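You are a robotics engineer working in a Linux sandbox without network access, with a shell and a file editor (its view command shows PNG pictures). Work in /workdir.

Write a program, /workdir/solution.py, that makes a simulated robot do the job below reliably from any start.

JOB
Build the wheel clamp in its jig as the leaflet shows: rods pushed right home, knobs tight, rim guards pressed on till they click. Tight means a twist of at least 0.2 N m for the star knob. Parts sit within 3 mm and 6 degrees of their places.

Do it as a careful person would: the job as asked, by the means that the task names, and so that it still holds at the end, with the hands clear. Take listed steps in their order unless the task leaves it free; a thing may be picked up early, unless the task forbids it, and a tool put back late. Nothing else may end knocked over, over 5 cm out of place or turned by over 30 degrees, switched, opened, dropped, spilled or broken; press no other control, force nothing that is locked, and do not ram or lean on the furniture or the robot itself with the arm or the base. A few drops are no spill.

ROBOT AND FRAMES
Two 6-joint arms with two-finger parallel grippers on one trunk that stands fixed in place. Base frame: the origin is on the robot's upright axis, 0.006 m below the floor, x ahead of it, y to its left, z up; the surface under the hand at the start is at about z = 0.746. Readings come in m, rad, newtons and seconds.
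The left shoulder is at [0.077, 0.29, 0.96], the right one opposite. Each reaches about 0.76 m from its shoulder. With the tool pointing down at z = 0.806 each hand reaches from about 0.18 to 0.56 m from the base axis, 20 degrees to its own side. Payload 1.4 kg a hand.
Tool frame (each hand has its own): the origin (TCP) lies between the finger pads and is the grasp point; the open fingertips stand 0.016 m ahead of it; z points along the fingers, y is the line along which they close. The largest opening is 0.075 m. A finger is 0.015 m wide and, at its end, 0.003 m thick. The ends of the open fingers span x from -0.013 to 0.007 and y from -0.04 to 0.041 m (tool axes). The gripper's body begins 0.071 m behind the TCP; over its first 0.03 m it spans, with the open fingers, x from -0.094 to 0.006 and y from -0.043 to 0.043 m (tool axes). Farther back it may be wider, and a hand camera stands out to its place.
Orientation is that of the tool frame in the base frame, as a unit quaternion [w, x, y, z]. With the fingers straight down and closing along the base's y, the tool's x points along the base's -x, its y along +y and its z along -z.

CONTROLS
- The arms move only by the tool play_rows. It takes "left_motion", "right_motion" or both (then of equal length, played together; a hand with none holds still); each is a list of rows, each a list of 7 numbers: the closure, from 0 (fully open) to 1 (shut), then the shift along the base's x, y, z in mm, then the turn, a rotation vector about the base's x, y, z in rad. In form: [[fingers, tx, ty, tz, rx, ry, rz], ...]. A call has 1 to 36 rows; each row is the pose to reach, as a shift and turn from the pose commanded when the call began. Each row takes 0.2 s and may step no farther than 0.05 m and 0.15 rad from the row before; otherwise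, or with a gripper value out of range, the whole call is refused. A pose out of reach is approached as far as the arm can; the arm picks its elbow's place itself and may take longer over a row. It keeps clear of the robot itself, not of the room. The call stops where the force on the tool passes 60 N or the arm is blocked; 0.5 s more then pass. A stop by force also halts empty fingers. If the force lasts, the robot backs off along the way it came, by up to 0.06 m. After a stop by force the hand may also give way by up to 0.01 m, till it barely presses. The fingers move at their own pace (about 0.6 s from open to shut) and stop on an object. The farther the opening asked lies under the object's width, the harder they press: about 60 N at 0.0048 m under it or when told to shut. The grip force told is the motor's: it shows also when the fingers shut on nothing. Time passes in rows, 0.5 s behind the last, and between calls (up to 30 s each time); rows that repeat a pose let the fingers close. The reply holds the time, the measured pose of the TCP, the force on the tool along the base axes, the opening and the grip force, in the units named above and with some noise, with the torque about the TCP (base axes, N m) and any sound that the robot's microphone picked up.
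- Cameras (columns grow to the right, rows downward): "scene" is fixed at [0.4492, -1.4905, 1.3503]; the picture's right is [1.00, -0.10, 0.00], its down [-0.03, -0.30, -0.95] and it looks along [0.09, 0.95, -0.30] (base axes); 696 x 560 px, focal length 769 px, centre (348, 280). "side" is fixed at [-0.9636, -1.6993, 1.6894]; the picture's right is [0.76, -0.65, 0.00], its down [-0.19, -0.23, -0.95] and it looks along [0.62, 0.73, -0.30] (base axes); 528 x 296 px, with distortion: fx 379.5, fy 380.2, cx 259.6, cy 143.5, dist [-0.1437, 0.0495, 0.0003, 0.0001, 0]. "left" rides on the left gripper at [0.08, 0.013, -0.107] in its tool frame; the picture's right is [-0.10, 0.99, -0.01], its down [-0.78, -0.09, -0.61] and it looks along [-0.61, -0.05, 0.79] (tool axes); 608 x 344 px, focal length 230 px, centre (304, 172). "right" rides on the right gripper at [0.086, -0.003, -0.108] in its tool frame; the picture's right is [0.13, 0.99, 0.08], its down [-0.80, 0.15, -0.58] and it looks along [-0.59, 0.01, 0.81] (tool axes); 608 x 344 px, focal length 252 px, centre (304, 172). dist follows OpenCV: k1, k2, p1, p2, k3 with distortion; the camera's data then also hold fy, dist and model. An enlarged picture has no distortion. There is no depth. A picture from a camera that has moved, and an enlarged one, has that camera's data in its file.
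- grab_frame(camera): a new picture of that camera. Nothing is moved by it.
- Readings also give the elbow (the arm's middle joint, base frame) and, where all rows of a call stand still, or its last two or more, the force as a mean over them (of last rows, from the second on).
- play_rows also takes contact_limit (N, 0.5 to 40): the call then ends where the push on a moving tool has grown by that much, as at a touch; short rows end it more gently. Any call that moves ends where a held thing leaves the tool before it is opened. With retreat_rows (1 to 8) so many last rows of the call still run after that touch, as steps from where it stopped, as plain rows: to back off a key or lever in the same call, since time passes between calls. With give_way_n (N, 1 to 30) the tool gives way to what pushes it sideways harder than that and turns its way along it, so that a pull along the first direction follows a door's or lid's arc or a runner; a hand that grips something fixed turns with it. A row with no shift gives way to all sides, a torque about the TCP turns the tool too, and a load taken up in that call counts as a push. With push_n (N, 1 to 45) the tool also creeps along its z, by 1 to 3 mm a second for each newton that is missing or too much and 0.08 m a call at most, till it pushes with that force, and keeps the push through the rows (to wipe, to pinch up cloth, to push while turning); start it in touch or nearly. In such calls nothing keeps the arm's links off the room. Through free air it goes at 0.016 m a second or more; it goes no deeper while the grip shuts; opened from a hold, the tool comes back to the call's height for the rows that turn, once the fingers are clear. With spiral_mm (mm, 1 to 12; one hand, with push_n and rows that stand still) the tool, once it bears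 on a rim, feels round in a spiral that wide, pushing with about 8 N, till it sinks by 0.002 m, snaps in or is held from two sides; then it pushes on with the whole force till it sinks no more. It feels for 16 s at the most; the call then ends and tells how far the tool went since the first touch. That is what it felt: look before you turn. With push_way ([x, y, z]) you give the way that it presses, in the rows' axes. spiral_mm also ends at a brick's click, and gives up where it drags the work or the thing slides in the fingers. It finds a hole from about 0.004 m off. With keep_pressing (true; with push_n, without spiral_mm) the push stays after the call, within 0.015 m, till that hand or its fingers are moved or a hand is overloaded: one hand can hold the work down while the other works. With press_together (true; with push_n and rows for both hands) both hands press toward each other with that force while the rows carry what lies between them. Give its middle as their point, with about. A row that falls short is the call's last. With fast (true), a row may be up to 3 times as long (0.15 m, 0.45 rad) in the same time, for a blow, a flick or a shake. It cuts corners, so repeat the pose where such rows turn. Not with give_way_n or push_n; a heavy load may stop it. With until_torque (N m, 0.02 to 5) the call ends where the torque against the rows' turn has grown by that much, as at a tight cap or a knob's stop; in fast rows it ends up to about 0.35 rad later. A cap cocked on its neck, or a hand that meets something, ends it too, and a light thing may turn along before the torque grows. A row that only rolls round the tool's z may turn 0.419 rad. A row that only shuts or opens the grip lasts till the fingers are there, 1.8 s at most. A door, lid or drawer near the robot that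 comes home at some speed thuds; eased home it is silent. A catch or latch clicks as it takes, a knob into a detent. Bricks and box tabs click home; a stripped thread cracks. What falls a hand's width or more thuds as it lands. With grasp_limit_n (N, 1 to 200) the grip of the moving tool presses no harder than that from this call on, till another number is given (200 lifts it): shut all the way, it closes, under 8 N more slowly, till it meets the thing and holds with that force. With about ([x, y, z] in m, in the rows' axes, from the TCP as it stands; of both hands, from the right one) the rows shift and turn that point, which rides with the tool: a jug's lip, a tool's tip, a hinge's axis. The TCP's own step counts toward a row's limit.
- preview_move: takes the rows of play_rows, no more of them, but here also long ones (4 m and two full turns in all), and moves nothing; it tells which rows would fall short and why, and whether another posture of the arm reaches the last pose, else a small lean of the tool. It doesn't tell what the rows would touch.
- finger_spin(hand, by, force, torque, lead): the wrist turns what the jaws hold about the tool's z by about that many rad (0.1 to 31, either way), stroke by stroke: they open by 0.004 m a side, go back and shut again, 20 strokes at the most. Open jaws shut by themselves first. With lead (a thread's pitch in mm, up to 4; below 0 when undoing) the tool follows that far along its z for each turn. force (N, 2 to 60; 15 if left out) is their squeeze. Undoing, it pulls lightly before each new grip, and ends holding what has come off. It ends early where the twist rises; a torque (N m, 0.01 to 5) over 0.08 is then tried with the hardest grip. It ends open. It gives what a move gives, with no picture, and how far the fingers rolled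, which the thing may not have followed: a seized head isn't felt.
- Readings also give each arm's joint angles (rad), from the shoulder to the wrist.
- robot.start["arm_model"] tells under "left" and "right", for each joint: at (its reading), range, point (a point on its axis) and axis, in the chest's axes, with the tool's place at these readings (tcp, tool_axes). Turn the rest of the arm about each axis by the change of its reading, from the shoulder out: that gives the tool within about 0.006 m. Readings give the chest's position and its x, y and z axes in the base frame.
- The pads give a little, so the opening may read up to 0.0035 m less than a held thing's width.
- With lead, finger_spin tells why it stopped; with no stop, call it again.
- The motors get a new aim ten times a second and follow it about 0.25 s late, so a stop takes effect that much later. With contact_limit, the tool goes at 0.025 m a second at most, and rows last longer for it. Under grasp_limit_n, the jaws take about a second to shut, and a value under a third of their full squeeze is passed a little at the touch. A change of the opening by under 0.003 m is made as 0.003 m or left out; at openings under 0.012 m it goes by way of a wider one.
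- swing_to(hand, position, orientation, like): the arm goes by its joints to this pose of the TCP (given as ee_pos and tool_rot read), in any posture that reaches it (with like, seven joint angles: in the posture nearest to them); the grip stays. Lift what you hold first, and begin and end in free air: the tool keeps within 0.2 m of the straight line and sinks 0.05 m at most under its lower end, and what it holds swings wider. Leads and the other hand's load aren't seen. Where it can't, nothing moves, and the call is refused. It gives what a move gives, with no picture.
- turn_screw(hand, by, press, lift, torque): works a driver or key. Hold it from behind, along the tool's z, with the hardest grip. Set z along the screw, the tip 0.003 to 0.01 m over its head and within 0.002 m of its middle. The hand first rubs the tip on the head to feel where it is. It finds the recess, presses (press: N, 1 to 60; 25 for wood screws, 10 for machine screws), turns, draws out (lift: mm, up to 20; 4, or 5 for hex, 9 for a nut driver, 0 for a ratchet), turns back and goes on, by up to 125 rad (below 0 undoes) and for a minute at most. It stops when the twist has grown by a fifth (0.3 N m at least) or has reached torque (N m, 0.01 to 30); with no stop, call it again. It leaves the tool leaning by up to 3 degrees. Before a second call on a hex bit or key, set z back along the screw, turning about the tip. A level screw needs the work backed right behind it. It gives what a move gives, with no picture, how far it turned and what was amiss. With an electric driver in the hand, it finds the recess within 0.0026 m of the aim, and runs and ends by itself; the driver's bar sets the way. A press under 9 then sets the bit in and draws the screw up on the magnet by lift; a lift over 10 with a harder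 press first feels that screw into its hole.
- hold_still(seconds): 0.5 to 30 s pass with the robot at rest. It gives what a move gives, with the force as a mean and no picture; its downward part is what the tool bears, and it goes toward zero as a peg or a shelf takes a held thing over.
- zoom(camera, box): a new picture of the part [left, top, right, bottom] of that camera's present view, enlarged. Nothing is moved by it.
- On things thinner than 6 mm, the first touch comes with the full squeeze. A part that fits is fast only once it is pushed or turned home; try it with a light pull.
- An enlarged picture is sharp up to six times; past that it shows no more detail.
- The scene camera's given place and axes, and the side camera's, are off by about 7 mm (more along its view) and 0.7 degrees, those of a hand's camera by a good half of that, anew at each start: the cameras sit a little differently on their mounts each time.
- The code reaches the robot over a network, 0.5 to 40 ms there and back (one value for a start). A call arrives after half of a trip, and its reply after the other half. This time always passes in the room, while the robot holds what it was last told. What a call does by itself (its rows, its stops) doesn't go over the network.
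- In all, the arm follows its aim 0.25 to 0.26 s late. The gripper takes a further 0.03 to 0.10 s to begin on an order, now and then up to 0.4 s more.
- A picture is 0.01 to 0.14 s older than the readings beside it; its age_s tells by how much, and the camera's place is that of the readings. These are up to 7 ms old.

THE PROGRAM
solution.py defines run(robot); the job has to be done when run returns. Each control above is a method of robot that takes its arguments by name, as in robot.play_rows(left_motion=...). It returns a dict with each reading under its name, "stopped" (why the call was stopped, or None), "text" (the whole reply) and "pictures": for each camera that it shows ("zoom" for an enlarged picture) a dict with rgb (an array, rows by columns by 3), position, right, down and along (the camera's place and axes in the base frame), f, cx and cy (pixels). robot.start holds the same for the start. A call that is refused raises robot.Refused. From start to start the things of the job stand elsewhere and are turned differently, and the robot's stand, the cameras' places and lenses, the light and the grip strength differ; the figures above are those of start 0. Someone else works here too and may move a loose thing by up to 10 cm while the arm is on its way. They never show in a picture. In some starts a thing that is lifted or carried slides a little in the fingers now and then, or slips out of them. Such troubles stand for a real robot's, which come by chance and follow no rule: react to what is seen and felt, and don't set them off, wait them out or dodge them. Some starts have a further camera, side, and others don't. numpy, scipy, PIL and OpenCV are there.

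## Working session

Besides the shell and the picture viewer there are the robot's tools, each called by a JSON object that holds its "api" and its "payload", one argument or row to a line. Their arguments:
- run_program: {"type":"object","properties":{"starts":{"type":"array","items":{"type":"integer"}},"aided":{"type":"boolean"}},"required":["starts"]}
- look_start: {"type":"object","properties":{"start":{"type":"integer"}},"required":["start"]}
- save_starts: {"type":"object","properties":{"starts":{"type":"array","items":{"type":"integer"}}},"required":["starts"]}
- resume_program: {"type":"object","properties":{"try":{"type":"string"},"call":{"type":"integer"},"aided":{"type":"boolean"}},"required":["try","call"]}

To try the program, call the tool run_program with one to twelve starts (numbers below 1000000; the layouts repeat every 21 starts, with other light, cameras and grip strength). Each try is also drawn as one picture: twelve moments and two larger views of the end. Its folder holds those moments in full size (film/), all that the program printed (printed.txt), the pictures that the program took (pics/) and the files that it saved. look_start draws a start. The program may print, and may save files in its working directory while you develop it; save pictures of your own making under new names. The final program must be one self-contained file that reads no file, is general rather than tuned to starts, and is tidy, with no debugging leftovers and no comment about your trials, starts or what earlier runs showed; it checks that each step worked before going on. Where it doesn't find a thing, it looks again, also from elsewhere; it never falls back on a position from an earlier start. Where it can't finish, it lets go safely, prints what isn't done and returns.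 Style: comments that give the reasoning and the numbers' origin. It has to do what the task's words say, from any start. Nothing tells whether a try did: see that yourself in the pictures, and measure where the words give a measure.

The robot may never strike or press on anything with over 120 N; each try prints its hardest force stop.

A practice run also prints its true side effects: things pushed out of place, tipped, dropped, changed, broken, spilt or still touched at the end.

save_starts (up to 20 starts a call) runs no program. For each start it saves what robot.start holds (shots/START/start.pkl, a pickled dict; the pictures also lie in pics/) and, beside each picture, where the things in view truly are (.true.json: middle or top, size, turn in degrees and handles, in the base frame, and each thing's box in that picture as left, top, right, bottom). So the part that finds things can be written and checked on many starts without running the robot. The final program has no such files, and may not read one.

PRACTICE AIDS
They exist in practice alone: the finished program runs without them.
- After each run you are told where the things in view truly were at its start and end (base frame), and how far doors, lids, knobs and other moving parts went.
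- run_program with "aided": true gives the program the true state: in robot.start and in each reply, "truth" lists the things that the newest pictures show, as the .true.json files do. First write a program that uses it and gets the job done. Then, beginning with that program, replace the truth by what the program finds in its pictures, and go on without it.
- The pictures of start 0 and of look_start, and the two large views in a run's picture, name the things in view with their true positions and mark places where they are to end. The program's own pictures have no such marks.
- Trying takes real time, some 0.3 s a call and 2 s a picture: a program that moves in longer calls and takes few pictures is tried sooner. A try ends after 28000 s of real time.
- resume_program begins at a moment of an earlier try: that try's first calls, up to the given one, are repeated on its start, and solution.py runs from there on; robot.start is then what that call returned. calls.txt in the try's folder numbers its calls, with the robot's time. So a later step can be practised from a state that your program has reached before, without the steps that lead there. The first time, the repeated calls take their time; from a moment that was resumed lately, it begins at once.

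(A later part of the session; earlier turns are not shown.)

```bash
cd /workdir && tools/lg 036 8 692 780 "" 150 | grep -v "head pan" | head -50; tools/tr 036 8 680 780 "knob"
```

```text
[692] host 0.52 301 [-0.47 -1.72 0.81 0.02 0.84 -0.81]
[692] seated 0.59 [0.59 1.12 0.6 0.12 -0.73 68.57] [-0.3 -0.7 8.5]
[692] CKPT star knob of the head carriage
[692] move star knob [608. 11. 754.] right 2007.6 40 40 to star knob of the sliding bracket
[695] locate star knob 0.00 0 [0. 0. 0. 0. 0. 0.] dz 0.0 [-0.7 1. 0.3]
[695] TROUBLE a star knob is gone from its place
[705] locate star knob 0.57 301 [-0.05 -2.89 0.03 -0.63 -0.26 -0.51] dz -0.1 [0.1 -0.5 0.2]
[705] move star knob [609. 10. 754.] left 1277.2 56 56 to star knob of the sliding bracket
[708] locate star knob 0.56 296 [-1.85 0.51 -3.53 0. 0. 0.34] dz -3.5 [-1.8 0. -3.2]
[710] locate star knob 0.52 286 [-1.15 -0.57 3.05 -0. -0. 1.16] dz -0.5 [-2.9 -0.5 -0.2]
[714] locate star knob 0.37 285 [-2.78 13.63 -0.03 -0. -0. 47.44] dz -0.5 [-5.7 13.1 -0.2]
[715] TROUBLE the left hand has met something
[718] move star knob [603. 23. 754.] left 11.5 50 50 to star knob of the sliding bracket
[720] locate star knob 0.11 298 [11.83 5.2 -3.7 0. 0. 20.96] dz -3.7 [-23.8 10.3 -4.4]
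[720] TROUBLE a star knob is gone from its place
[730] locate star knob 0.28 347 [-44.9 -11.67 3.05 7.14 -1.14 -170.48] dz 0.9 [-4.3 -0.1 2.3]
[732] locate star knob 0.42 213 [-0.17 36.1 -17.97 -11.86 25.58 169.38] dz -2.4 [-0.8 -51.9 -65.1]
[732] TROUBLE a star knob lies where no grip serves
[741] locate star knob 0.28 345 [-39.6 -12.79 0.01 5.08 0.17 -179.58] dz 0.6 [-3. 2.1 2. ]
[743] locate star knob 0.55 114 [-5.6 -17.28 -20.38 2.58 1.4 -0.47] dz -15.7 [-169.4 -107.9 -78.5]
[743] move star knob [318. 18. 754.] left 9.9 13 50 to star knob of the sliding bracket
[745] locate star knob 0.56 225 [0.87 -0.8 -6.77 7.48 -0.78 0.2 ] dz -9.6 [-172.7 -103.2 -71.3]
[745] move star knob [318. 17. 755.] left 10.4 15 48 to [350. -70. 739.]
[747] locate star knob 0.52 228 [0.28 1.17 -6.52 1.86 -0.17 0.24] dz -7.2 [-172.3 -102.2 -68.7]
[747] move star knob [319. 18. 756.] left 10.8 16 48 to [350. -70. 739.]
[749] locate star knob 0.48 230 [0.23 0.3 -6.13 1.34 0.14 0. ] dz -6.6 [-172.1 -101.9 -67.9]
[749] move star knob [319. 18. 756.] left 11.3 18 48 to [350. -70. 739.]
[751] locate star knob 0.39 222 [-0.29 0.34 -5.16 1.38 -0.06 -0.12] dz -5.6 [-172.4 -101.7 -66.9]
[754] locate star knob 0.41 230 [0.05 -0.9 -1.68 -1.87 0.84 0.15] dz -6.6 [-172.3 -102.5 -68.1]
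[758] locate star knob 0.40 205 [0.48 -0.52 -4.74 -2.1 -0.18 0.26] dz -10.6 [-171.7 -102.8 -72.3]
[759] TROUBLE the left hand has met something
[762] move star knob [319. 17. 755.] left 10.4 15 48 to [350. -70. 739.]
[764] locate star knob 0.41 222 [0.78 1.81 -5.41 2.37 0.23 -0.3 ] dz -6.3 [-171. -101.2 -67.7]
[764] move star knob [320. 19. 756.] left 11.4 17 48 to [350. -70. 739.]
[766] locate star knob 0.40 212 [-0.31 0.06 -5.95 1.06 -0.11 -0.16] dz -6.3 [-171.4 -101.2 -67.6]
[766] move star knob [320. 19. 756.] left 11.8 19 48 to [350. -70. 739.]
[768] locate star knob 0.44 242 [-0.74 -0.72 -5.39 0.42 0.25 -0.19] dz -5.6 [-172.1 -102. -66.8]
[771] locate star knob 0.37 234 [-0.28 -0.76 -2.08 -2.26 -0.03 -0.01] dz -6.9 [-172.4 -102.6 -68.3]
[775] locate star knob 0.44 141 [0.41 -1.21 -10.24 -2.82 0.15 0.57] dz -16.1 [-171.9 -103.5 -77.9]
[776] TROUBLE the left hand has met something
Stopped: the left hand has met something. Not done: star knob of the sliding bracket, far claw of the end bracket, far claw of the sliding bracket, ne
[780] end; cpu 64
682 l [([609, 10, 754], 95.0, 0), ([492, 119, 818], -30.0, 0)]
692 l [([609, 10, 754], 95.0, 0), ([492, 119, 817], -114.0, 0)]
720 l [([639, 18, 755], 108.0, 90), ([491, 120, 817], -113.0, 0)]
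```

```bash
cd /workdir && tools/lg 036 9 330 903 "TROUBLE|move|CKPT|short|Stopped|stopped|seated|tight" 170 | grep -v "head pan" | head -70
```

```text
[335] short 134.4
[356] short 132.2
[374] TROUBLE out of the right arm's reach
[391] move guide rod [312. -4. 747.] right 3.8 0 0 to far guide rod
[441] short 134.6
[467] short 135.1
[498] short 134.1
[518] short 134.0
[519] TROUBLE the far guide rod does not go into its bores
[534] move guide rod [312. -5. 747.] right 3.8 0 0 to far guide rod
[538] move guide rod [322. -1. 747.] right 3.8 0 0 to far guide rod
 #551 play_rows ['stopped in row 7 (right hand): the held thing left the tool; the commanded pose is now the measured one']
[551] TROUBLE the right arm did not get there (stopped in row 7 (right hand): the held thing left the tool; the commanded pose is now the measured one)
[567] move guide rod [320. 2. 747.] right 3.8 0 0 to far guide rod
[610] short 133.9
[637] short 134.9
[662] short 134.3
[668] TROUBLE out of the right arm's reach
[683] move guide rod [488. -452. 747.] right 4.3 0 10 to far guide rod
[733] short 3.9
[754] rod short 0.0 seen -1.1 score 0.62 1
[754] CKPT far guide rod
[754] move clamp claw [475. -209. 772.] right 3.3 0 0 to [350. -170. 740.]
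[774] move guide rod [530. -548. 747.] right 4.4 0 0 to near guide rod
[778] move guide rod [520. -545. 747.] right 4.5 10 10 to near guide rod
[826] short 2.4
[849] rod short 0.0 seen -1.0 score 0.77 1
[849] CKPT near guide rod
[849] move star knob [530. -257. 754.] right 5.1 30 30 to star knob of the head carriage
[880] TROUBLE out of the left arm's reach
[884] TROUBLE out of the left arm's reach
[888] TROUBLE out of the left arm's reach
[892] TROUBLE out of the left arm's reach
[896] TROUBLE out of the left arm's reach
[900] TROUBLE out of the left arm's reach
Stopped: out of the left arm's reach. Not done: star knob of the head carriage, star knob of the sliding bracket, far claw of the end bracket, far claw of the sliding bra
```

```bash
cd /workdir && tools/lg 036 9 295 336 "" 150 | grep -v "head pan" | head -40; tools/tr 036 9 295 336 "rod"; tools/show 036 8 695,708,710,714,720,743 3 0.7
```

```text
[295] host 0.60 284 [-2.89 -0.49 -2.57 -0.32 0.65 0.25]
[297] host 0.58 339 [-4.1 -2.03 -3.15 -0.25 1.87 -0.08]
[297] rod 0.79 2 [-0.18 -0.38 3.05 -0.5 -0. -0.76] [array([-0.14, 0.51, 0.85]), array([-0.9 , 0.15, 0.41])]
[297] miss [-0.76 -0. -4.67 1.17 0. -0.05] [-0.7 0.7 2.5]
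[303] host 0.58 340 [-4.14 -1.97 -3.27 -0.27 1.88 -0.1 ]
[305] host 0.58 251 [-1.66 0.66 -2.09 -0.46 0.63 0.39]
[305] rod 0.73 2 [0.38 0.05 0.58 0.01 0. 0. ] [array([-0.9 , 0.15, 0.41]), array([-0.18, 0.52, 0.83])]
[305] miss [-0.02 -0. 0.71 -1.01 -0. 0.44] [-0.7 0.3 2.2]
[308] glide [-0.35 -0.44 0.42 -0.25 0.05 -0.14] [-3.6 0.6 -3.1]
[309] glide [1.9 -0.64 4.15 -0.27 -0.33 -0.4 ] [8.5 -2.4 -5.1]
[310] glide [0.36 6.31 1.7 1.23 -0.3 -0.04] [-4.4 -2.5 -4.8]
[311] glide [-0.09 14. 0.66 2.33 -0.19 0.15] [5.9 -8.3 -3.5]
[311] short 135.9
[311] glide [0.46 -0.14 0.73 2.25 -0.23 0.16] [5.9 -8.3 -3.5]
[315] host 0.59 257 [-2.11 -0.61 -2.06 -0.31 0.53 0.26]
[317] host 0.59 340 [-4.54 -1.5 -4.19 -0.16 1.97 -0.07]
[317] rod 0.87 0 [0.5 0.14 0.38 -2.45 -0.01 0.17] [array([-0.17, 0.52, 0.83]), array([-0.9 , 0.15, 0.42])]
[317] miss [-7.57 -0.02 1.68 2.56 0.01 2.83] [-1.1 0.4 3.2]
[323] host 0.60 337 [-4.66 -1.82 -4.54 -0.18 1.98 -0.11]
[325] host 0.59 250 [-1.56 0.83 -2.03 -0.47 0.71 0.35]
[325] rod 0.72 2 [0.14 2.16 -0.53 -0.2 -0. 0.22] [array([-0.89, 0.14, 0.42]), array([-0.19, 0.53, 0.83])]
[325] miss [1.97 0. 0.63 0.63 0. -0.1 ] [-1.1 0.7 2.4]
[332] glide [-0.2 0.34 -0.97 0.41 0.03 -0.12] [6.3 -1.1 -5. ]
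[333] glide [1.12 1.96 -0.84 0.22 -0.01 -0.38] [6.3 -0.1 -6.3]
[334] glide [-0.82 4.96 -0.4 0.34 0.08 0.02] [4.8 -4. -5.1]
[335] glide [-0.36 12.71 0.75 2.09 0.18 0.31] [6.6 -5.6 -4.2]
[335] short 134.4
[335] glide [0.25 0.09 0.82 2.02 0.15 0.32] [6.6 -5.6 -4.2]
295 l [([315, -3, 748], 180.0, 90), ([573, -315, 786], -114.0, 90)]
297 l [([315, -3, 748], 180.0, 90), ([573, -315, 786], -112.0, 90)]
303 l [([315, -3, 748], 180.0, 90), ([576, -314, 787], 7.0, 90)]
305 l [([315, -3, 748], 180.0, 90), ([576, -314, 787], 1.0, 90)]
315 l [([315, -3, 748], 180.0, 90), ([578, -304, 788], -67.0, 92)]
323 l [([315, -3, 748], 180.0, 90), ([576, -312, 785], 26.0, 90)]
325 l [([315, -3, 748], 180.0, 90), ([576, -312, 785], 21.0, 90)]
```

View /workdir/v/a.png

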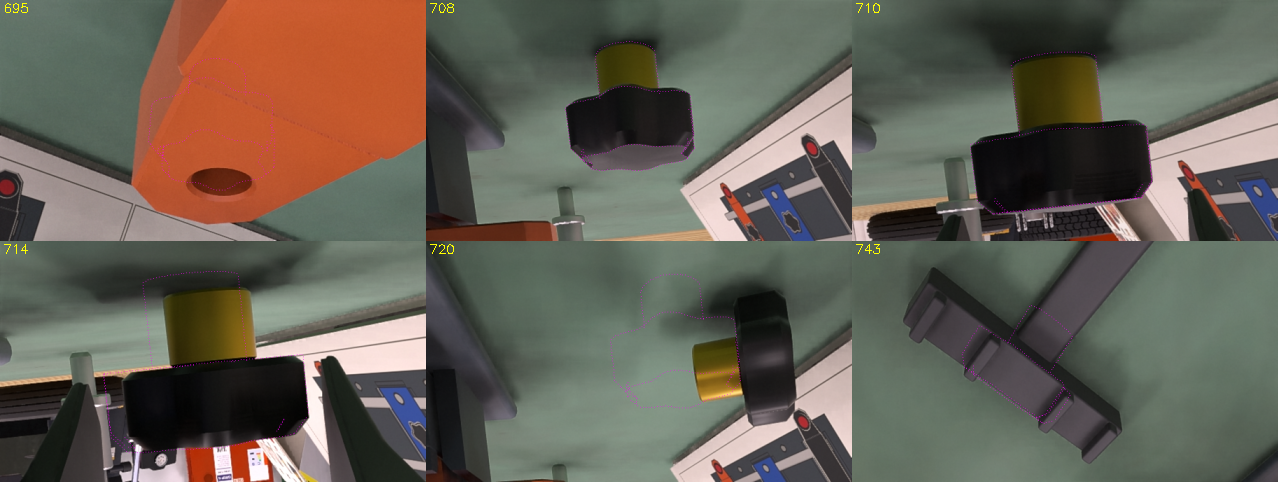

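```bash
cd /workdir && tools/lg 036 8 100 330 "CKPT|move|TROUBLE" 150 | head -20; tools/tr 036 9 200 903 "sliding"; tools/tr 036 9 700 760 "rod" | tail -8; tools/lg 036 9 715 735 "" 150 | grep -v "head pan" | head -20; tools/show 036 9 303,305,323,325 2 1
```

```text
[205] CKPT stock
[205] CKPT early
[205] move end bracket [665. 369. 755.] left 4.0 40 ROUGH
[229] move end bracket [477. 453. 755.] left 6.8 5 5 to [359. 469. 740.]
[247] move end bracket [359. 471. 755.] left 3.5 0 0 to end bracket
[273] CKPT end bracket
[273] move head carriage [423. 539. 762.] left 3.9 5 5 to head carriage
[299] CKPT head carriage
[299] move sliding bracket [458. 358. 762.] left 4.1 15 15 to sliding bracket
[301] TROUBLE a sliding bracket is gone from its place
[311] move sliding bracket [525. 342. 762.] left 4.1 15 15 to sliding bracket
201 l [([658, 209, 764], -167.0, 0)]
231 l [([653, 208, 794], -147.0, 2)]
233 l [([590, 240, 781], -90.0, 1)]
240 l [([601, 239, 764], -90.0, 0)]
253 l [([596, 239, 797], -90.0, 1)]
255 l [([533, -116, 809], -90.0, 1)]
258 l [([537, -117, 807], -90.0, 0)]
260 l [([538, -117, 804], -90.0, 1)]
269 l [([537, -117, 797], -90.0, 0)]
754 r [([538, -116, 797], -90.0, 0)]
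702 r [([524, -542, 748], -45.0, 90), ([489, -446, 779], 167.0, 90)]
704 r [([524, -542, 748], -45.0, 90), ([572, -331, 789], 3.0, 91)]
710 l [([524, -542, 748], -45.0, 90), ([576, -313, 787], -1.0, 90)]
754 r [([524, -542, 748], -45.0, 90), ([577, -12, 789], 0.0, 90)]
[717] glide [-1. 0.02 -0.68 -0.01 0.39 -0.11] [1.4 0.6 -5.3]
[718] glide [-0.15 1.09 0.32 -0.07 0.11 -0.45] [-1.4 -0.5 -5.3]
[719] glide [-0.61 1.06 -0.68 0.28 0.3 -0.08] [2. -0.3 -5.5]
[720] glide [-0.37 3.02 -2.18 0.68 0.23 0.53] [-0.5 -1.2 -3.1]
[721] glide [-0.95 2.39 -1.17 0.03 0.19 0.36] [1.1 -0.3 -3.6]
[722] glide [-1.42 2.25 -0.77 -0.12 -0.02 0.09] [-6.2 -1.3 -4.4]
[723] glide [-0.81 2.2 -0.46 -0.32 0.09 0.23] [1.8 0. -3.7]
[724] glide [-0.59 1.26 0.15 -0.41 0.3 0.13] [-2.9 -0.3 -4.9]
[725] glide [-1.29 1.31 -0.74 -0.15 0.34 -0.17] [-0.9 -0.3 -4.3]
[726] glide [-1.29 0.65 -0.12 -0.17 0.46 -0.17] [-5.8 -1.4 -4.1]
[727] glide [-1.19 1.19 -1. -0.2 0.25 -0.11] [2.9 0.2 -2.9]
[728] glide [-0.4 0.53 -0.58 -0. -0.03 0.07] [-3.9 -1. -2.4]
[729] glide [-0.31 0.76 0.34 -0.02 0.26 -0.02] [0.3 -0.7 -3.5]
[730] glide [-0.72 1.09 0.56 0.13 0.22 -0.17] [-6.4 -2.4 -2.4]
[731] glide [-0.04 1.31 -0.41 0.24 0.17 0.08] [-3.9 -0.5 -2.6]
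[732] glide [0.35 2.83 -0.48 0.61 -0.28 0.19] [-4.7 -2.9 -4.5]
[733] short 3.9
```

View /workdir/v/a.png

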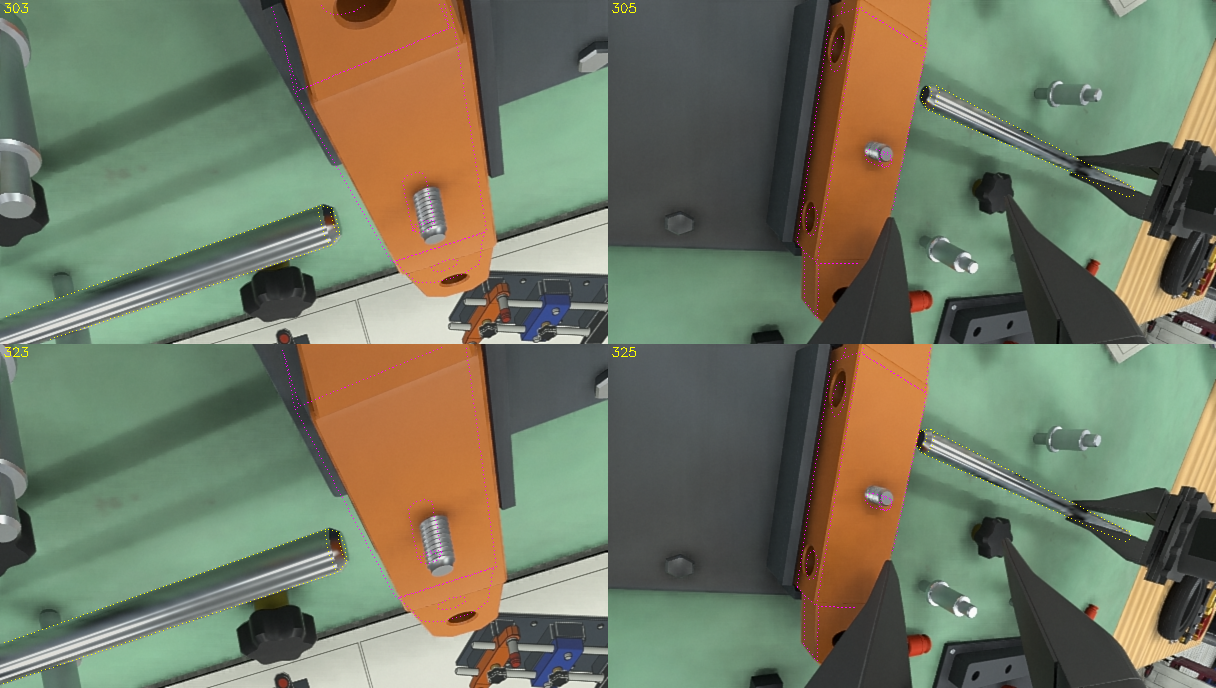

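```bash
cd /workdir && tools/lg 036 11 557 830 "TROUBLE|move|CKPT|MISSED|pushed|seated|tight" 150 | head -30; tools/tr 036 11 700 902 "knob" | tail -12; tools/lg 036 11 150 260 "TROUBLE|move|CKPT|locate" 130 | head -24
```

```text
[557] CKPT near guide rod
[557] move star knob [591. -386. 758.] right 5.2 30 30 to star knob of the head carriage
[589] @ -0.93 1.03 -0.35 pushed [-2.3 -1.6 6.9]
[589] MISSED
[603] MISSED
[624] MISSED
[640] @ -0.04 2.96 -5.51 pushed [5.2 3.1 6.9]
[792] tight? 0.1843844279771161 0.3435381517857057 [-0.5 -2.8 7.6]
[797] tight? 0.46009842998919 0.3435381517857057 [-0.5 -2.8 7.6]
[808] tight? 0.7806534202786882 -0.12312851488096099 [-0.5 -1.8 7.6]
[812] seated 0.43 [1.45 1.68 3.83 -1.56 -0.11 10.75] [-0.5 -1.8 7.6]
[814] seated 0.49 [2.58 2.75 3.47 -0.98 -0.25 9.38] [-0.5 -1.8 7.6]
[816] seated 0.40 [1.66 0.64 4.47 -0.44 -1.4 71.32] [-0.5 -1.8 7.6]
[816] TROUBLE the star knob of the head carriage binds short of its seat
[824] tight? 0.9979925963315422 7.343538151785707 [0.5 2.5 3.5]
[828] seated 0.45 [1.68 1.94 3.8 -0.63 -1.35 68.43] [0.5 2.5 3.5]
[830] seated 0.54 [2.42 2.01 2.79 -0.2 -1.02 10.52] [0.5 2.5 3.5]
704 r [([571, -64, 824], -119.0, 0), ([547, -558, 757], -85.0, 0)]
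713 r [([571, -64, 823], 100.0, 0), ([547, -558, 757], -85.0, 0)]
722 r [([571, -64, 823], -44.0, 0), ([547, -558, 757], -85.0, 0)]
731 r [([571, -64, 823], -170.0, 0), ([547, -558, 757], -85.0, 0)]
740 r [([571, -64, 822], 52.0, 0), ([547, -558, 757], -85.0, 0)]
749 r [([571, -64, 822], -95.0, 0), ([547, -558, 757], -85.0, 0)]
758 r [([571, -64, 821], 135.0, 0), ([547, -558, 757], -85.0, 0)]
767 r [([571, -64, 821], 0.0, 0), ([547, -558, 757], -85.0, 0)]
776 r [([571, -64, 820], -141.0, 0), ([547, -558, 757], -85.0, 0)]
785 r [([571, -64, 820], 75.0, 0), ([547, -558, 757], -85.0, 0)]
803 r [([571, -65, 820], 4.0, 0), ([547, -558, 757], -85.0, 0)]
[158] locate rim guard 0.54 285 [0.07 1.67 1.82 -0. -0. -0.41] dz 1.8 [-3.1 1.1 3.3]
[158] move rim guard [359. -412. 760.] right 2.7 39 ROUGH
[160] locate rim guard 0.33 359 [-2.87 -0.85 2.64 -6.47 -1.71 -11.8 ] dz 0.9 [-9.1 0.8 2.3]
[160] TROUBLE a rim guard is gone from its place
[170] locate rim guard 0.55 342 [-1.81 0.46 2.15 0.74 0.04 2.5 ] dz 3.8 [-9.8 0.5 4.8]
[170] move rim guard [358. -413. 760.] right 2.5 39 ROUGH
[172] locate rim guard 0.28 379 [-9.62 -2.18 6.2 -0. -0. -8. ] dz 0.0 [-17.3 -1.5 7.2]
[172] TROUBLE a rim guard is gone from its place
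[182] locate rim guard 0.55 343 [-0.51 0.73 1.65 2.03 0.48 3.02] dz 4.2 [-9.3 1.7 5.2]
[182] move rim guard [358. -411. 760.] right 2.6 39 ROUGH
[184] locate rim guard 0.30 400 [-10.87 -2.94 6.49 -0. -0. -7.62] dz 0.0 [-18.1 -1. 7.5]
[184] TROUBLE a rim guard is gone from its place
[194] locate rim guard 0.54 345 [-3.02 1.25 3.59 1.74 0.07 0.02] dz 4.0 [-9.5 1. 4.9]
[194] move rim guard [358. -412. 760.] right 2.5 39 ROUGH
[196] locate rim guard 0.29 400 [-10.88 -2.2 6.03 0. 0. -7.51] dz 0.0 [-18.4 -1. 7. ]
[196] TROUBLE a rim guard is gone from its place
[196] CKPT early
[204] locate rim guard 0.55 343 [-1.85 -1.13 2.18 0.09 0.07 1.89] dz 3.9 [-9.6 0.1 4.9]
[204] move end bracket [733. 122. 758.] left 3.8 48 ROUGH
[207] locate end bracket 0.48 309 [0.48 0.22 0.29 -0. -0. 0.37] dz 0.3 [-0.5 -3.3 1.5]
[209] locate end bracket 0.45 293 [-0.73 1.6 0.84 0. 0. 0.13] dz 1.1 [-1.3 -1.7 2.3]
[213] locate end bracket 0.47 309 [0.39 -0.42 1.29 0. 0. -0.01] dz 2.4 [-0.9 -2.1 3.6]
[227] locate end bracket 0.56 291 [2.1 -0.1 3.96 -0. -0. -0.3 ] dz 4.0 [0.1 0.3 5.2]
[227] move end bracket [636. 207. 758.] left 9.2 30 30 to [569. 240. 743.]
```

```bash
cd /workdir && cat src/30_fit.py
```

```text
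# ---------------------------------------------------------------------------------------------
# Fitting shapes to pictures. Colours and light change, edges do not, so a thing's pose is found
# by laying its projected edges onto the picture's edges.
# ---------------------------------------------------------------------------------------------

VERBOSE = False  #D
FOUND = 0.33  # a true fit of a part finds 0.45 to 0.75 of its edges
EDGE_BINS = 12
EDGE_HALF = 2.5  # grey levels per pixel at which an edge counts half: just above the grain


class View:
    """One picture, with the camera's pose T and the solids of the hand that block its sight."""

    def __init__(self, rgb, f, cx, cy, T, blockers=()):
        self.rgb, self.f, self.T = rgb, f, T
        self.centre = np.array([cx, cy]) - 0.5
        self.size = np.array(rgb.shape[1::-1])
        self.blockers = list(blockers)  # in the camera's own frame
        self.cache = {}

    @property
    def eye(self):
        return self.T[:3, 3]

    def project(self, points):
        local = apply(inv(self.T), points)
        return self.centre + self.f * local[..., :2] / np.maximum(local[..., 2:], 1.0)

    def ray(self, pixels):
        flat = (np.asarray(pixels, float) - self.centre) / self.f
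        return unit(np.concatenate([flat, np.ones_like(flat[..., :1])], -1)) @ self.T[:3, :3].T

    def at_height(self, pixels, z):
        rays = self.ray(pixels)
        return self.eye + rays * (z - self.eye[2]) / np.minimum(rays[..., 2:], -1e-3)

    def inside(self, pixels, border=3):
        return ((pixels >= border) & (pixels < self.size - 1 - border)).all(-1)

    def sees(self, points, others=()):
        points = np.asarray(points, float).reshape(-1, 3)
        seen = self.inside(self.project(points))
        seen[seen] = ~hidden(np.zeros(3), apply(inv(self.T), points[seen]), self.blockers)
        seen[seen] = ~hidden(self.eye, points[seen], list(others))
        return seen

    def tensor(self, level):
        """The colour structure tensor (xx, xy, yy) of the picture, halved `level` times."""
        if ('tensor', level) not in self.cache:
            image = self.rgb.astype(np.float32)
            for _ in range(level):
                image = cv2.resize(image, None, fx=0.5, fy=0.5, interpolation=cv2.INTER_AREA)
            image = cv2.GaussianBlur(image, (0, 0), 0.6 if level else 0.8)
            gx = cv2.Sobel(image, cv2.CV_32F, 1, 0, scale=1 / 8)
            gy = cv2.Sobel(image, cv2.CV_32F, 0, 1, scale=1 / 8)
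            self.cache['tensor', level] = np.dstack(
                [(a * b) @ np.full(3, 1 / 3, np.float32) for a, b in ((gx, gx), (gx, gy), (gy, gy))])
        return self.cache['tensor', level]

    def responses(self, level):
        """For each edge direction, a map of how clearly (0 to 1) such an edge runs there."""
        if ('responses', level) not in self.cache:
            maps = []
            for a in np.arange(EDGE_BINS) * math.pi / EDGE_BINS:
                clear = edge_strength(self.tensor(level), math.cos(a), math.sin(a))[1]
                maps.append(cv2.GaussianBlur(clear, (0, 0), 0.8))
            self.cache['responses', level] = np.array(maps)
        return self.cache['responses', level]


def edge_strength(tensor, nx, ny):
    """The gradient across an edge with this normal, and how clear and well aligned it is."""
    xx, xy, yy = tensor[..., 0], tensor[..., 1], tensor[..., 2]
    across = np.maximum(xx * (nx * nx) + xy * (2 * nx * ny) + yy * (ny * ny), 0)
    along = np.sqrt(np.maximum(xx + yy - across, 0))
    across = np.sqrt(across)
    aligned = np.maximum(across - 1.5 * along, 0)
    return across, aligned ** 2 / (across * aligned + EDGE_HALF ** 2)


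def edge_samples(shape, T, view, others=(), most=400, spacing=2.5, far_bias=0):
    """Points spread over the shape's visible edges: where they lie on the shape, their pixels,
    the edges' normals in the picture, and the index of each one's piece of edge. With `far_bias`
    they lie closer on far edges, which are short in the picture."""
    M = inv(view.T) @ T
    eye = inv(M)[:3, 3]
    sight = eye - shape.start
    front_a = (sight * shape.face_a).sum(1) > 0
    front_b = (sight * shape.face_b).sum(1) > 0
    index = np.flatnonzero(np.where(shape.outline_only, front_a != front_b, front_a | front_b))
    a = apply(M, shape.start[index])
    b = a + shape.step[index] @ M[:3, :3].T
    pa, pb = (view.centre + view.f * c[:, :2] / np.maximum(c[:, 2:], 1.0) for c in (a, b))
    keep = (a[:, 2] > 20) & (view.inside(pa) | view.inside(pb))
    index, depths, run = index[keep], np.linalg.norm(a[keep], axis=1), (pb - pa)[keep]
    ends = np.r_[0, np.cumsum(np.linalg.norm(run, axis=1) * (depths / depths.min(initial=np.inf)) ** far_bias)]
    spacing = max(spacing, ends[-1] / most)
    places = np.arange(spacing / 2, ends[-1], spacing)
    k = np.searchsorted(ends, places) - 1
    t = ((places - ends[k]) / (ends[k + 1] - ends[k]))[:, None]
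    points = shape.start[index[k]] + t * shape.step[index[k]]
    world = apply(T, points)
    seen = ~hidden(eye, points, shape.hulls)
    seen[seen] = view.sees(world[seen], others)
    normals = unit(run[k][seen][:, ::-1] * [1, -1])
    return points[seen], view.project(world[seen]), normals, index[k][seen]


def edge_candidates(view, pixels, normals, reach, level):
    """Edges met along each normal within `reach` pixels of that level: their offsets in
    full-size pixels, and their clearness."""
    size = 2 ** level
    steps = np.arange(-reach - 1, reach + 2)
    places = (pixels[:, None] + 0.5) / size - 0.5 + steps[:, None] * normals[:, None]
    tensor = cv2.remap(view.tensor(level), places.astype(np.float32), None, cv2.INTER_LINEAR,
                       borderMode=cv2.BORDER_REPLICATE)
    across, clear = edge_strength(tensor, normals[:, :1], normals[:, 1:])
    left, mid, right = across[:, :-2], across[:, 1:-1], across[:, 2:]
    # The cameras sharpen, which leaves a weak echo beside every strong edge.
    strongest = cv2.dilate(across, np.ones((1, 7), np.uint8))[:, 1:-1]
    peak = (mid > left) & (mid >= right) & (mid > 0.25 * strongest)
    fine = np.clip(0.5 * (left - right) / np.minimum(left - 2 * mid + right, -1e-6), -0.5, 0.5)
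    return (steps[1:-1] + fine) * size, clear[:, 1:-1] * peak


def edge_bins(normals):
    return np.round(np.arctan2(normals[:, 1], normals[:, 0]) * EDGE_BINS / math.pi).astype(int) % EDGE_BINS


def shift_scores(view, pixels, normals, reach, level):
    """The mean edge response of a template for every shift within `reach` pixels of that level."""
    maps = view.responses(level)
    places = np.round((pixels + 0.5) / 2 ** level - 0.5).astype(int)
    total = np.zeros((2 * reach + 1, 2 * reach + 1), np.float32)
    for (x, y), b in zip(places.tolist(), edge_bins(normals).tolist()):
        top, left = max(reach - y, 0), max(reach - x, 0)
        patch = maps[b, y - reach + top:y + reach + 1, x - reach + left:x + reach + 1]
        total[top:top + patch.shape[0], left:left + patch.shape[1]] += patch
    return total / max(len(places), 1)


def spread(shift, turn, axes=np.eye(3), pivot=(0, 0, 0)):
    """The information matrix of a pose that is known to these standard deviations along the given
    axes, at a point that lies `pivot` from its origin."""
    weights = block_diag(*(np.diag(np.ones(3) / deviation) @ axes.T for deviation in (shift, turn)))
    weights = weights @ lever(pivot)
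    return weights.T @ weights


class Fit:
    """A fitted pose T, the share of its edges that were found (score), how many edge points
    were in sight (count), and the information matrix that the pictures give on the pose."""

    def __init__(self, T, score=0.0, count=0, info=np.zeros((6, 6))):
        self.T, self.score, self.count, self.info = T, score, count, info


# Stages of a fit: picture level, and the first and last width (pixels) of the matching window.
STAGES = ((2, 2.5, 1.2), (1, 2.2, 1.0), (0, 2.0, 1.0), (0, 1.0, 0.7))


def refine(shape, T, views, prior, others=(), level=1, believed=None, most=400, give=0.004, far_bias=0):
    """Pull a pose onto the edges in the views, from coarse (`level`) to fine. `prior` is the
    information matrix that ties it to the pose `believed`. The shape's size may be off by the
    share `give`; that limits what its size in a picture tells of its distance."""
    believed = T if believed is None else believed
    prior = block_diag(prior, 1 / give ** 2)
    fit = Fit(T)
    for level, wide, narrow in STAGES[2 - level:]:
        size, found = 2 ** level, []
        for view in views:
            points, pixels, normals, _ = edge_samples(shape, T, view, others, most, far_bias=far_bias)
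            if len(points) < 6:
                continue
            arm = points @ T[:3, :3].T
            local = apply(inv(view.T), arm + T[:3, 3])
            slope = np.column_stack([normals, -(normals * local[:, :2]).sum(1) / local[:, 2]])
            slope = (slope * view.f / local[:, 2:]) @ view.T[:3, :3].T
            found.append((np.column_stack([slope, np.cross(arm, slope), (slope * arm).sum(1)]),
                          *edge_candidates(view, pixels, normals, int(3 * wide), level)))
        if not found:
            return Fit(T)
        jacobian, offsets, clear = (np.vstack(column) for column in zip(*found))
        # Neighbouring points err alike, so all together count as some 30 points of 0.4 pixels.
        trust = min(1.0, 30 / len(offsets)) / (0.4 * size) ** 2
        start, step = np.r_[twist_to(believed, T), 0], np.zeros(7)
        for width in np.geomspace(wide, narrow, 10) * size:
            miss = offsets - (jacobian @ step)[:, None]
            likely = clear * np.exp(-0.5 * (miss / width) ** 2)
            total = likely.sum(1)
            target = (likely * offsets).sum(1) / (total + 1e-9)
            weighted = jacobian.T * (trust * total / (total + 0.15))
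            info = weighted @ jacobian
            step = np.linalg.solve(info + prior, weighted @ target - prior @ start)
        T = nudged(T, step[:6])
        miss = offsets - (jacobian @ step)[:, None]
        score = (clear * np.exp(-0.5 * (miss / size) ** 2)).max(1).mean()
        fit = Fit(T, float(score), len(offsets), info[:6, :6])
    return fit


def slide(shape, T, view, reach, level, others=(), peaks=1):
    """Slide a pose across the line of sight, by up to `reach` mm, to where its edges match best.
    Returns (score, pose) for the best few places."""
    _, pixels, normals, _ = edge_samples(shape, T, view, others, most=200)
    if len(pixels) < 6:
        return []
    depth = max(apply(inv(view.T), T[:3, 3])[2], 60)
    pixel = depth / view.f * 2 ** level
    cells = int(np.clip(reach / pixel, 1, 80))
    scores = shift_scores(view, pixels, normals, cells, level)
    ys, xs = np.nonzero(scores >= cv2.dilate(scores, np.ones((5, 5), np.uint8)))
    best = np.argsort(-scores[ys, xs])[:peaks]
    return [(float(scores[y, x]), shifted(T, view.T[:3, :2] @ [x - cells, y - cells] * pixel))
            for y, x in zip(ys[best], xs[best])]


def greenness(rgb):
    """How green colours are, in the same measure for light and shade."""
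    return np.log(np.maximum(rgb, 0) + 8) @ np.float32([-0.5, 1, -0.5])


def rod_end(rows, inside, outside):
    """In which of these cross sections, that begin on a rod, its chamfer begins; or None."""
    slopes = np.gradient(rows, axis=1)[:, inside > 0].reshape(len(rows), -1)
    cues = np.array([np.abs(slopes).mean(1), greenness(rows) @ (outside - inside)])
    usual = np.maximum(np.median(cues[:, :30], axis=1), (0.5, 0.08))
    last = np.cumsum(np.minimum((cues.T / usual).max(1), 0.9) - 0.5).argmax()
    # Chamfer and background may be streaked as well, but not in the same pattern.
    first = max(last - 22, 0)
    pattern = slopes[first:first + 15].mean(0)
    last = first + np.cumsum((slopes[first:last + 5] - 0.5 * pattern) @ pattern).argmax()
    return last if 15 < last < len(rows) - 6 else None


def trace_rod(shape, T, view, reach, others):
    """A polished rod mirrors what is round it: its outline is faint, but its back is grey and
    streaked all along. So a strip of the picture is laid straight and averaged lengthwise. Returns
    a score and findings (place on the rod, direction, shift that way, standard deviation)."""
    def straightened(image, rows, offsets, skew):
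        columns = (offsets - across[0] + skew * (2 * along[rows, None] - ends.sum()) / np.ptp(ends)) / fine
        return cv2.remap(image, np.dstack(np.broadcast_arrays(columns, rows[:, None])).astype(np.float32),
                         None, cv2.INTER_LINEAR, borderMode=cv2.BORDER_REPLICATE)

    radius, half, fine = shape.bounds[1, 0], shape.bounds[1, 2], 0.2
    along = np.arange(-half - 8 * reach, half + 8 * reach)
    axis = apply(T, along[:, None] * EZ)
    side = unit(np.cross(T[:3, 2], T[:3, 3] - view.eye))
    seen = view.sees(axis + 0.7 * radius * side, others) & view.sees(axis - 0.7 * radius * side, others)
    along, axis = along[seen], axis[seen]
    body = np.flatnonzero(np.abs(along) < half - 5)
    if len(body) < 20:
        return 0.0, []
    ends, across = along[body[[0, -1]]], np.arange(-radius - reach - 4, radius + reach + 4, fine)
    pixels = view.project(axis[:, None] + across[:, None] * side).astype(np.float32)
    strip = cv2.remap(view.rgb.astype(np.float32), pixels, None, cv2.INTER_CUBIC, borderMode=cv2.BORDER_REPLICATE)
    strip = cv2.GaussianBlur(strip, (5, 1), 0)
    cues = np.dstack([np.clip(np.gradient(strip, fine, axis=1), -120, 120), greenness(strip)])
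    # The rod's back is where it mirrors the room above the horizon, and not the plain mat.
    offsets = np.arange(-50, 51) * fine
    beyond = np.abs(offsets) - radius
    mirrored = 2 * np.arcsin(np.clip(offsets / radius, -1, 1)) - math.asin(side[2])
    outline, inside, outside = (zone / zone.sum() for zone in (
        np.exp(-(beyond / 0.2) ** 2), (beyond < -0.6) & (np.abs(mirrored) < 90 * DEG), np.abs(beyond - 2) < 1))
    found = []
    for skew in np.arange(-1, 1, 0.25 / reach) * min(reach, np.ptp(ends) / 20):
        profile = straightened(cues, body, across, skew).mean(0)
        slope, green = np.abs(profile[:, :3]).max(1), profile[:, 3]
        sharpness = np.correlate(slope ** 2, inside, 'same') ** 0.25 / 8
        streaked = np.correlate(slope / (slope + 15), 0.5 * outline + 0.7 * inside - 1.2 * outside, 'same')
        grey = np.min([np.correlate(green, 2 * outside * (sign * offsets > 0) - inside, 'same') for sign in (-1, 1)], 0)
        scores = sharpness * (streaked + 0.5 * np.maximum(grey, 0) / (abs(grey.max()) + 0.08)) * (np.abs(across) <= reach)
        found.append((scores.max(), across[scores.argmax()], skew))
    score, shift, skew = max(found)
    findings = [(end, side, shift + sign * skew, 0.3) for end, sign in zip(ends, (-1, 1))]
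    eye = apply(inv(T), view.eye)
    for sign, run in itertools.product((-1, 1), np.split(np.arange(len(along)), np.flatnonzero(np.diff(along) > 1.5) + 1)):
        rows = run[sign * along[run] > half - 6 * reach - 30][::sign]
        if len(rows) > 25 and sign * along[rows[0]] < half - 15 < sign * along[rows[-1]]:
            last = rod_end(straightened(strip, rows, shift + offsets, skew), inside, outside)
            if last:
                # What shows is the side towards the camera, some 0.8 radii over the axis.
                slant = (eye[2] - along[rows[last]]) / norm(eye[:2])
                findings.append((0, T[:3, 2], along[rows[last]] + 0.8 * radius * slant + sign * (3 - half), 0.7 + slant ** 2))
    return float(score), findings


def fit_rod(shape, T, views, prior, reach, others=()):
    """As refine, for a rod that is up to `reach` mm off. The count is that of the ends seen."""
    believed = T
    for reach in (reach, 3):
        traces = [trace_rod(shape, T, view, reach, others) for view in views]
        findings = [finding for score, some in traces for finding in some if score > FOUND]
        rows = np.array([np.r_[way, np.cross(place * T[:3, 2], way), shift] / deviation
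                         for place, way, shift, deviation in findings]).reshape(-1, 7)
        info = rows[:, :6].T @ rows[:, :6]
        T = nudged(T, np.linalg.solve(info + prior, rows[:, :6].T @ rows[:, 6] - prior @ twist_to(believed, T)))
        if VERBOSE: P([('%.2f' % score, ['%.0f:%.1f' % (f[0], f[2]) for f in some]) for score, some in traces])  #D
    return Fit(T, min(map(rating, traces)), sum(finding[0] == 0 for finding in findings), info)
```

```bash
cd /workdir && tools/tr 036 11 330 902 "carriage" | tail -8; tools/tr 036 11 330 902 "bracket" | tail -5;  tools/tr 036 11 330 902 "rod" | tail -5; tools/tr 036 11 570 704 "knob" | cut -c1-60 | tail -22; tools/lg 036 11 570 642 "@|miss|MISS" 120 | head -50; tools/show 036 11 160,170,172,577,812,814 3 0.7
```

```text
332 l [([571, -64, 796], -96.0, 0)]
465 r [([571, -64, 796], -95.0, 0)]
557 r [([572, -64, 796], -95.0, 0)]
645 r [([571, -64, 796], -95.0, 0)]
656 r [([572, -64, 796], -95.0, 0)]
668 r [([571, -64, 796], -96.0, 0)]
677 r [([571, -64, 796], -95.0, 0)]
803 r [([571, -65, 796], -96.0, 0)]
378 r [([583, 60, 789], -96.0, 0), ([562, -188, 805], -95.0, 1)]
380 r [([583, 60, 789], -96.0, 0), ([560, -188, 803], -95.0, 0)]
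390 r [([583, 60, 789], -96.0, 0), ([560, -187, 796], -95.0, 0)]
465 r [([583, 61, 789], -95.0, 0), ([559, -187, 796], -95.0, 0)]
557 r [([583, 60, 789], -95.0, 0), ([560, -187, 796], -95.0, 0)]
767 r [([531, -82, 789], 175.0, 90), ([607, -89, 789], -5.0, 90)]
803 r [([531, -82, 789], 174.0, 90), ([607, -89, 789], -5.0, 90)]
812 r [([531, -82, 789], 175.0, 90), ([607, -89, 789], -6.0, 90)]
881 r [([531, -82, 789], 175.0, 90), ([607, -89, 789], -5.0, 90)]
897 r [([531, -82, 789], 175.0, 90), ([607, -89, 789], -6.0, 90)]
593 r [([565, -69, 834], -5.0, 1), ([547, -558, 757], -85.0,
595 r [([567, -69, 835], -6.0, 1), ([547, -558, 757], -85.0,
597 r [([566, -67, 835], -6.0, 1), ([547, -558, 757], -85.0,
605 r [([567, -66, 840], -6.0, 0), ([547, -558, 757], -85.0,
607 r [([564, -65, 838], -5.0, 1), ([547, -558, 757], -85.0,
609 r [([565, -66, 837], -5.0, 1), ([547, -558, 757], -85.0,
611 r [([567, -66, 838], -5.0, 1), ([547, -558, 757], -85.0,
613 r [([565, -67, 833], -6.0, 1), ([547, -558, 757], -85.0,
617 r [([566, -67, 835], -6.0, 1), ([547, -558, 757], -85.0,
626 r [([565, -68, 837], -5.0, 1), ([547, -558, 757], -85.0,
628 r [([568, -66, 841], -5.0, 1), ([547, -558, 757], -85.0,
630 r [([567, -67, 838], -5.0, 1), ([547, -558, 757], -85.0,
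632 r [([567, -68, 835], -5.0, 1), ([547, -558, 757], -85.0,
634 r [([567, -68, 833], -5.0, 1), ([547, -558, 757], -85.0,
636 r [([569, -67, 833], -6.0, 1), ([547, -558, 757], -85.0,
645 r [([571, -64, 827], -5.0, 0), ([547, -558, 757], -85.0,
656 r [([572, -64, 826], -147.0, 0), ([547, -558, 757], -85.
668 r [([571, -64, 826], 75.0, 0), ([547, -558, 757], -85.0,
677 r [([571, -64, 825], -60.0, 0), ([547, -558, 757], -85.0
686 r [([571, -64, 825], 158.0, 0), ([547, -558, 757], -85.0
695 r [([571, -64, 824], 15.0, 0), ([547, -558, 757], -85.0,
704 r [([571, -64, 824], -119.0, 0), ([547, -558, 757], -85.
[573] miss across -5.27 along -2.83 [-12.53 0.38 1.41 0.16]
[575] miss across -0.35 along 0.92 [-7.29 0.57 -0.27 0.19]
[577] miss across 0.88 along 1.39 [0.54 -0.19 -0.39 -0.17]
[579] miss across -0.38 along -1.39 [-1.64 -0.13 -0. -0.14]
[581] miss across 0.22 along -0.47 [0.57 -0.23 -0.05 -0.04]
[582] @ 0.48 -0.42 0.60 behind 3.3 [1.1 2.5 8.1]
[583] @ 0.76 0.36 -0.27 behind 4.4 [-6.3 -2.9 6.3]
[584] @ 0.66 0.91 -0.50 behind 6.2 [-0.3 0.2 10.1]
[585] @ 0.72 1.17 -0.99 behind 7.7 [-5.6 -2.4 9.7]
[586] @ 0.54 1.50 -1.42 behind 9.3 [-1.3 -0.4 14.5]
[587] @ 0.73 2.10 -1.75 behind 11.0 [-3.7 -0.3 14.4]
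[589] @ -0.93 1.03 -0.35 pushed [-2.3 -1.6 6.9]
[589] MISSED
[591] miss across -0.35 along -3.51 [-3.19 0.23 -0.26 -0.03]
[593] miss across 2.15 along 1.70 [0.03 -0.18 -0.52 -0.14]
[595] miss across 1.83 along -0.48 [-1.84 -0.31 0.12 0.13]
[597] miss across -0.14 along -0.04 [-2.01 -0.06 0.28 0.1 ]
[598] @ -0.40 -1.87 0.78 behind 1.8 [1.9 1.5 7. ]
[599] @ 1.18 -0.93 0.08 behind 3.1 [-4.6 -2.1 4.9]
[600] @ 1.26 0.67 -0.63 behind 4.4 [-6.9 -2.2 6.7]
[601] @ 1.26 0.74 -0.83 behind 6.2 [-3.8 -2. 9.6]
[602] @ 1.17 0.63 -1.33 behind 7.7 [-7.6 -2.6 12.5]
[603] @ 1.24 0.69 -1.22 behind 9.8 [-2. 0.1 13.6]
[603] MISSED
[605] miss across -0.33 along -1.36 [-2.79 0.86 0.49 0.04]
[607] miss across -1.72 along 0.91 [-4.08 -0.12 0.15 -0.05]
[609] miss across -0.70 along 0.57 [-3.4 -0.33 0.18 0.01]
[611] miss across -1.17 along -1.65 [-4.13 -0.16 0.1 0.07]
[613] miss across 0.66 along 0.76 [0.54 -0.22 -0.28 0.03]
[615] miss across 0.64 along 0.94 [0.42 -0.11 -0.3 -0.07]
[617] miss across -0.29 along -1.00 [-1.41 -0.09 0.14 0.13]
[619] @ 0.82 -2.98 0.99 behind 2.4 [0.9 0.2 6.1]
[620] @ 0.15 -1.24 0.66 behind 4.1 [-5.3 -2.8 5.1]
[621] @ 1.25 -0.51 0.27 behind 5.7 [-5.4 -2.3 5.6]
[622] @ 1.44 -0.26 -0.45 behind 7.0 [-4.2 -1.8 10.2]
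[623] @ 1.60 -0.20 -0.93 behind 8.5 [-1.5 0.2 15.5]
[624] @ 2.03 0.31 -1.33 behind 10.1 [-3.1 -0.3 15.5]
[624] MISSED
[626] miss across 1.11 along 2.41 [0.37 0.39 0.03 -0.02]
[628] miss across -0.43 along -0.38 [-7.08 -0.17 0.52 0.02]
[630] miss across 0.65 along 0.46 [-4.35 -0.11 -0.06 -0. ]
[632] miss across 0.76 along 0.93 [-1.67 0.11 -0.17 -0.03]
[634] miss across 0.75 along 0.90 [0.47 0.04 -0.44 -0.14]
[636] miss across -0.34 along -0.86 [0.45 -0.13 -0.1 0.07]
[637] @ -0.11 0.96 1.28 behind 3.9 [3.9 2. 5.8]
[638] @ -1.08 3.38 -3.69 behind 1.0 [-3.1 -2.8 0.3]
[640] @ -0.04 2.96 -5.51 pushed [5.2 3.1 6.9]
```

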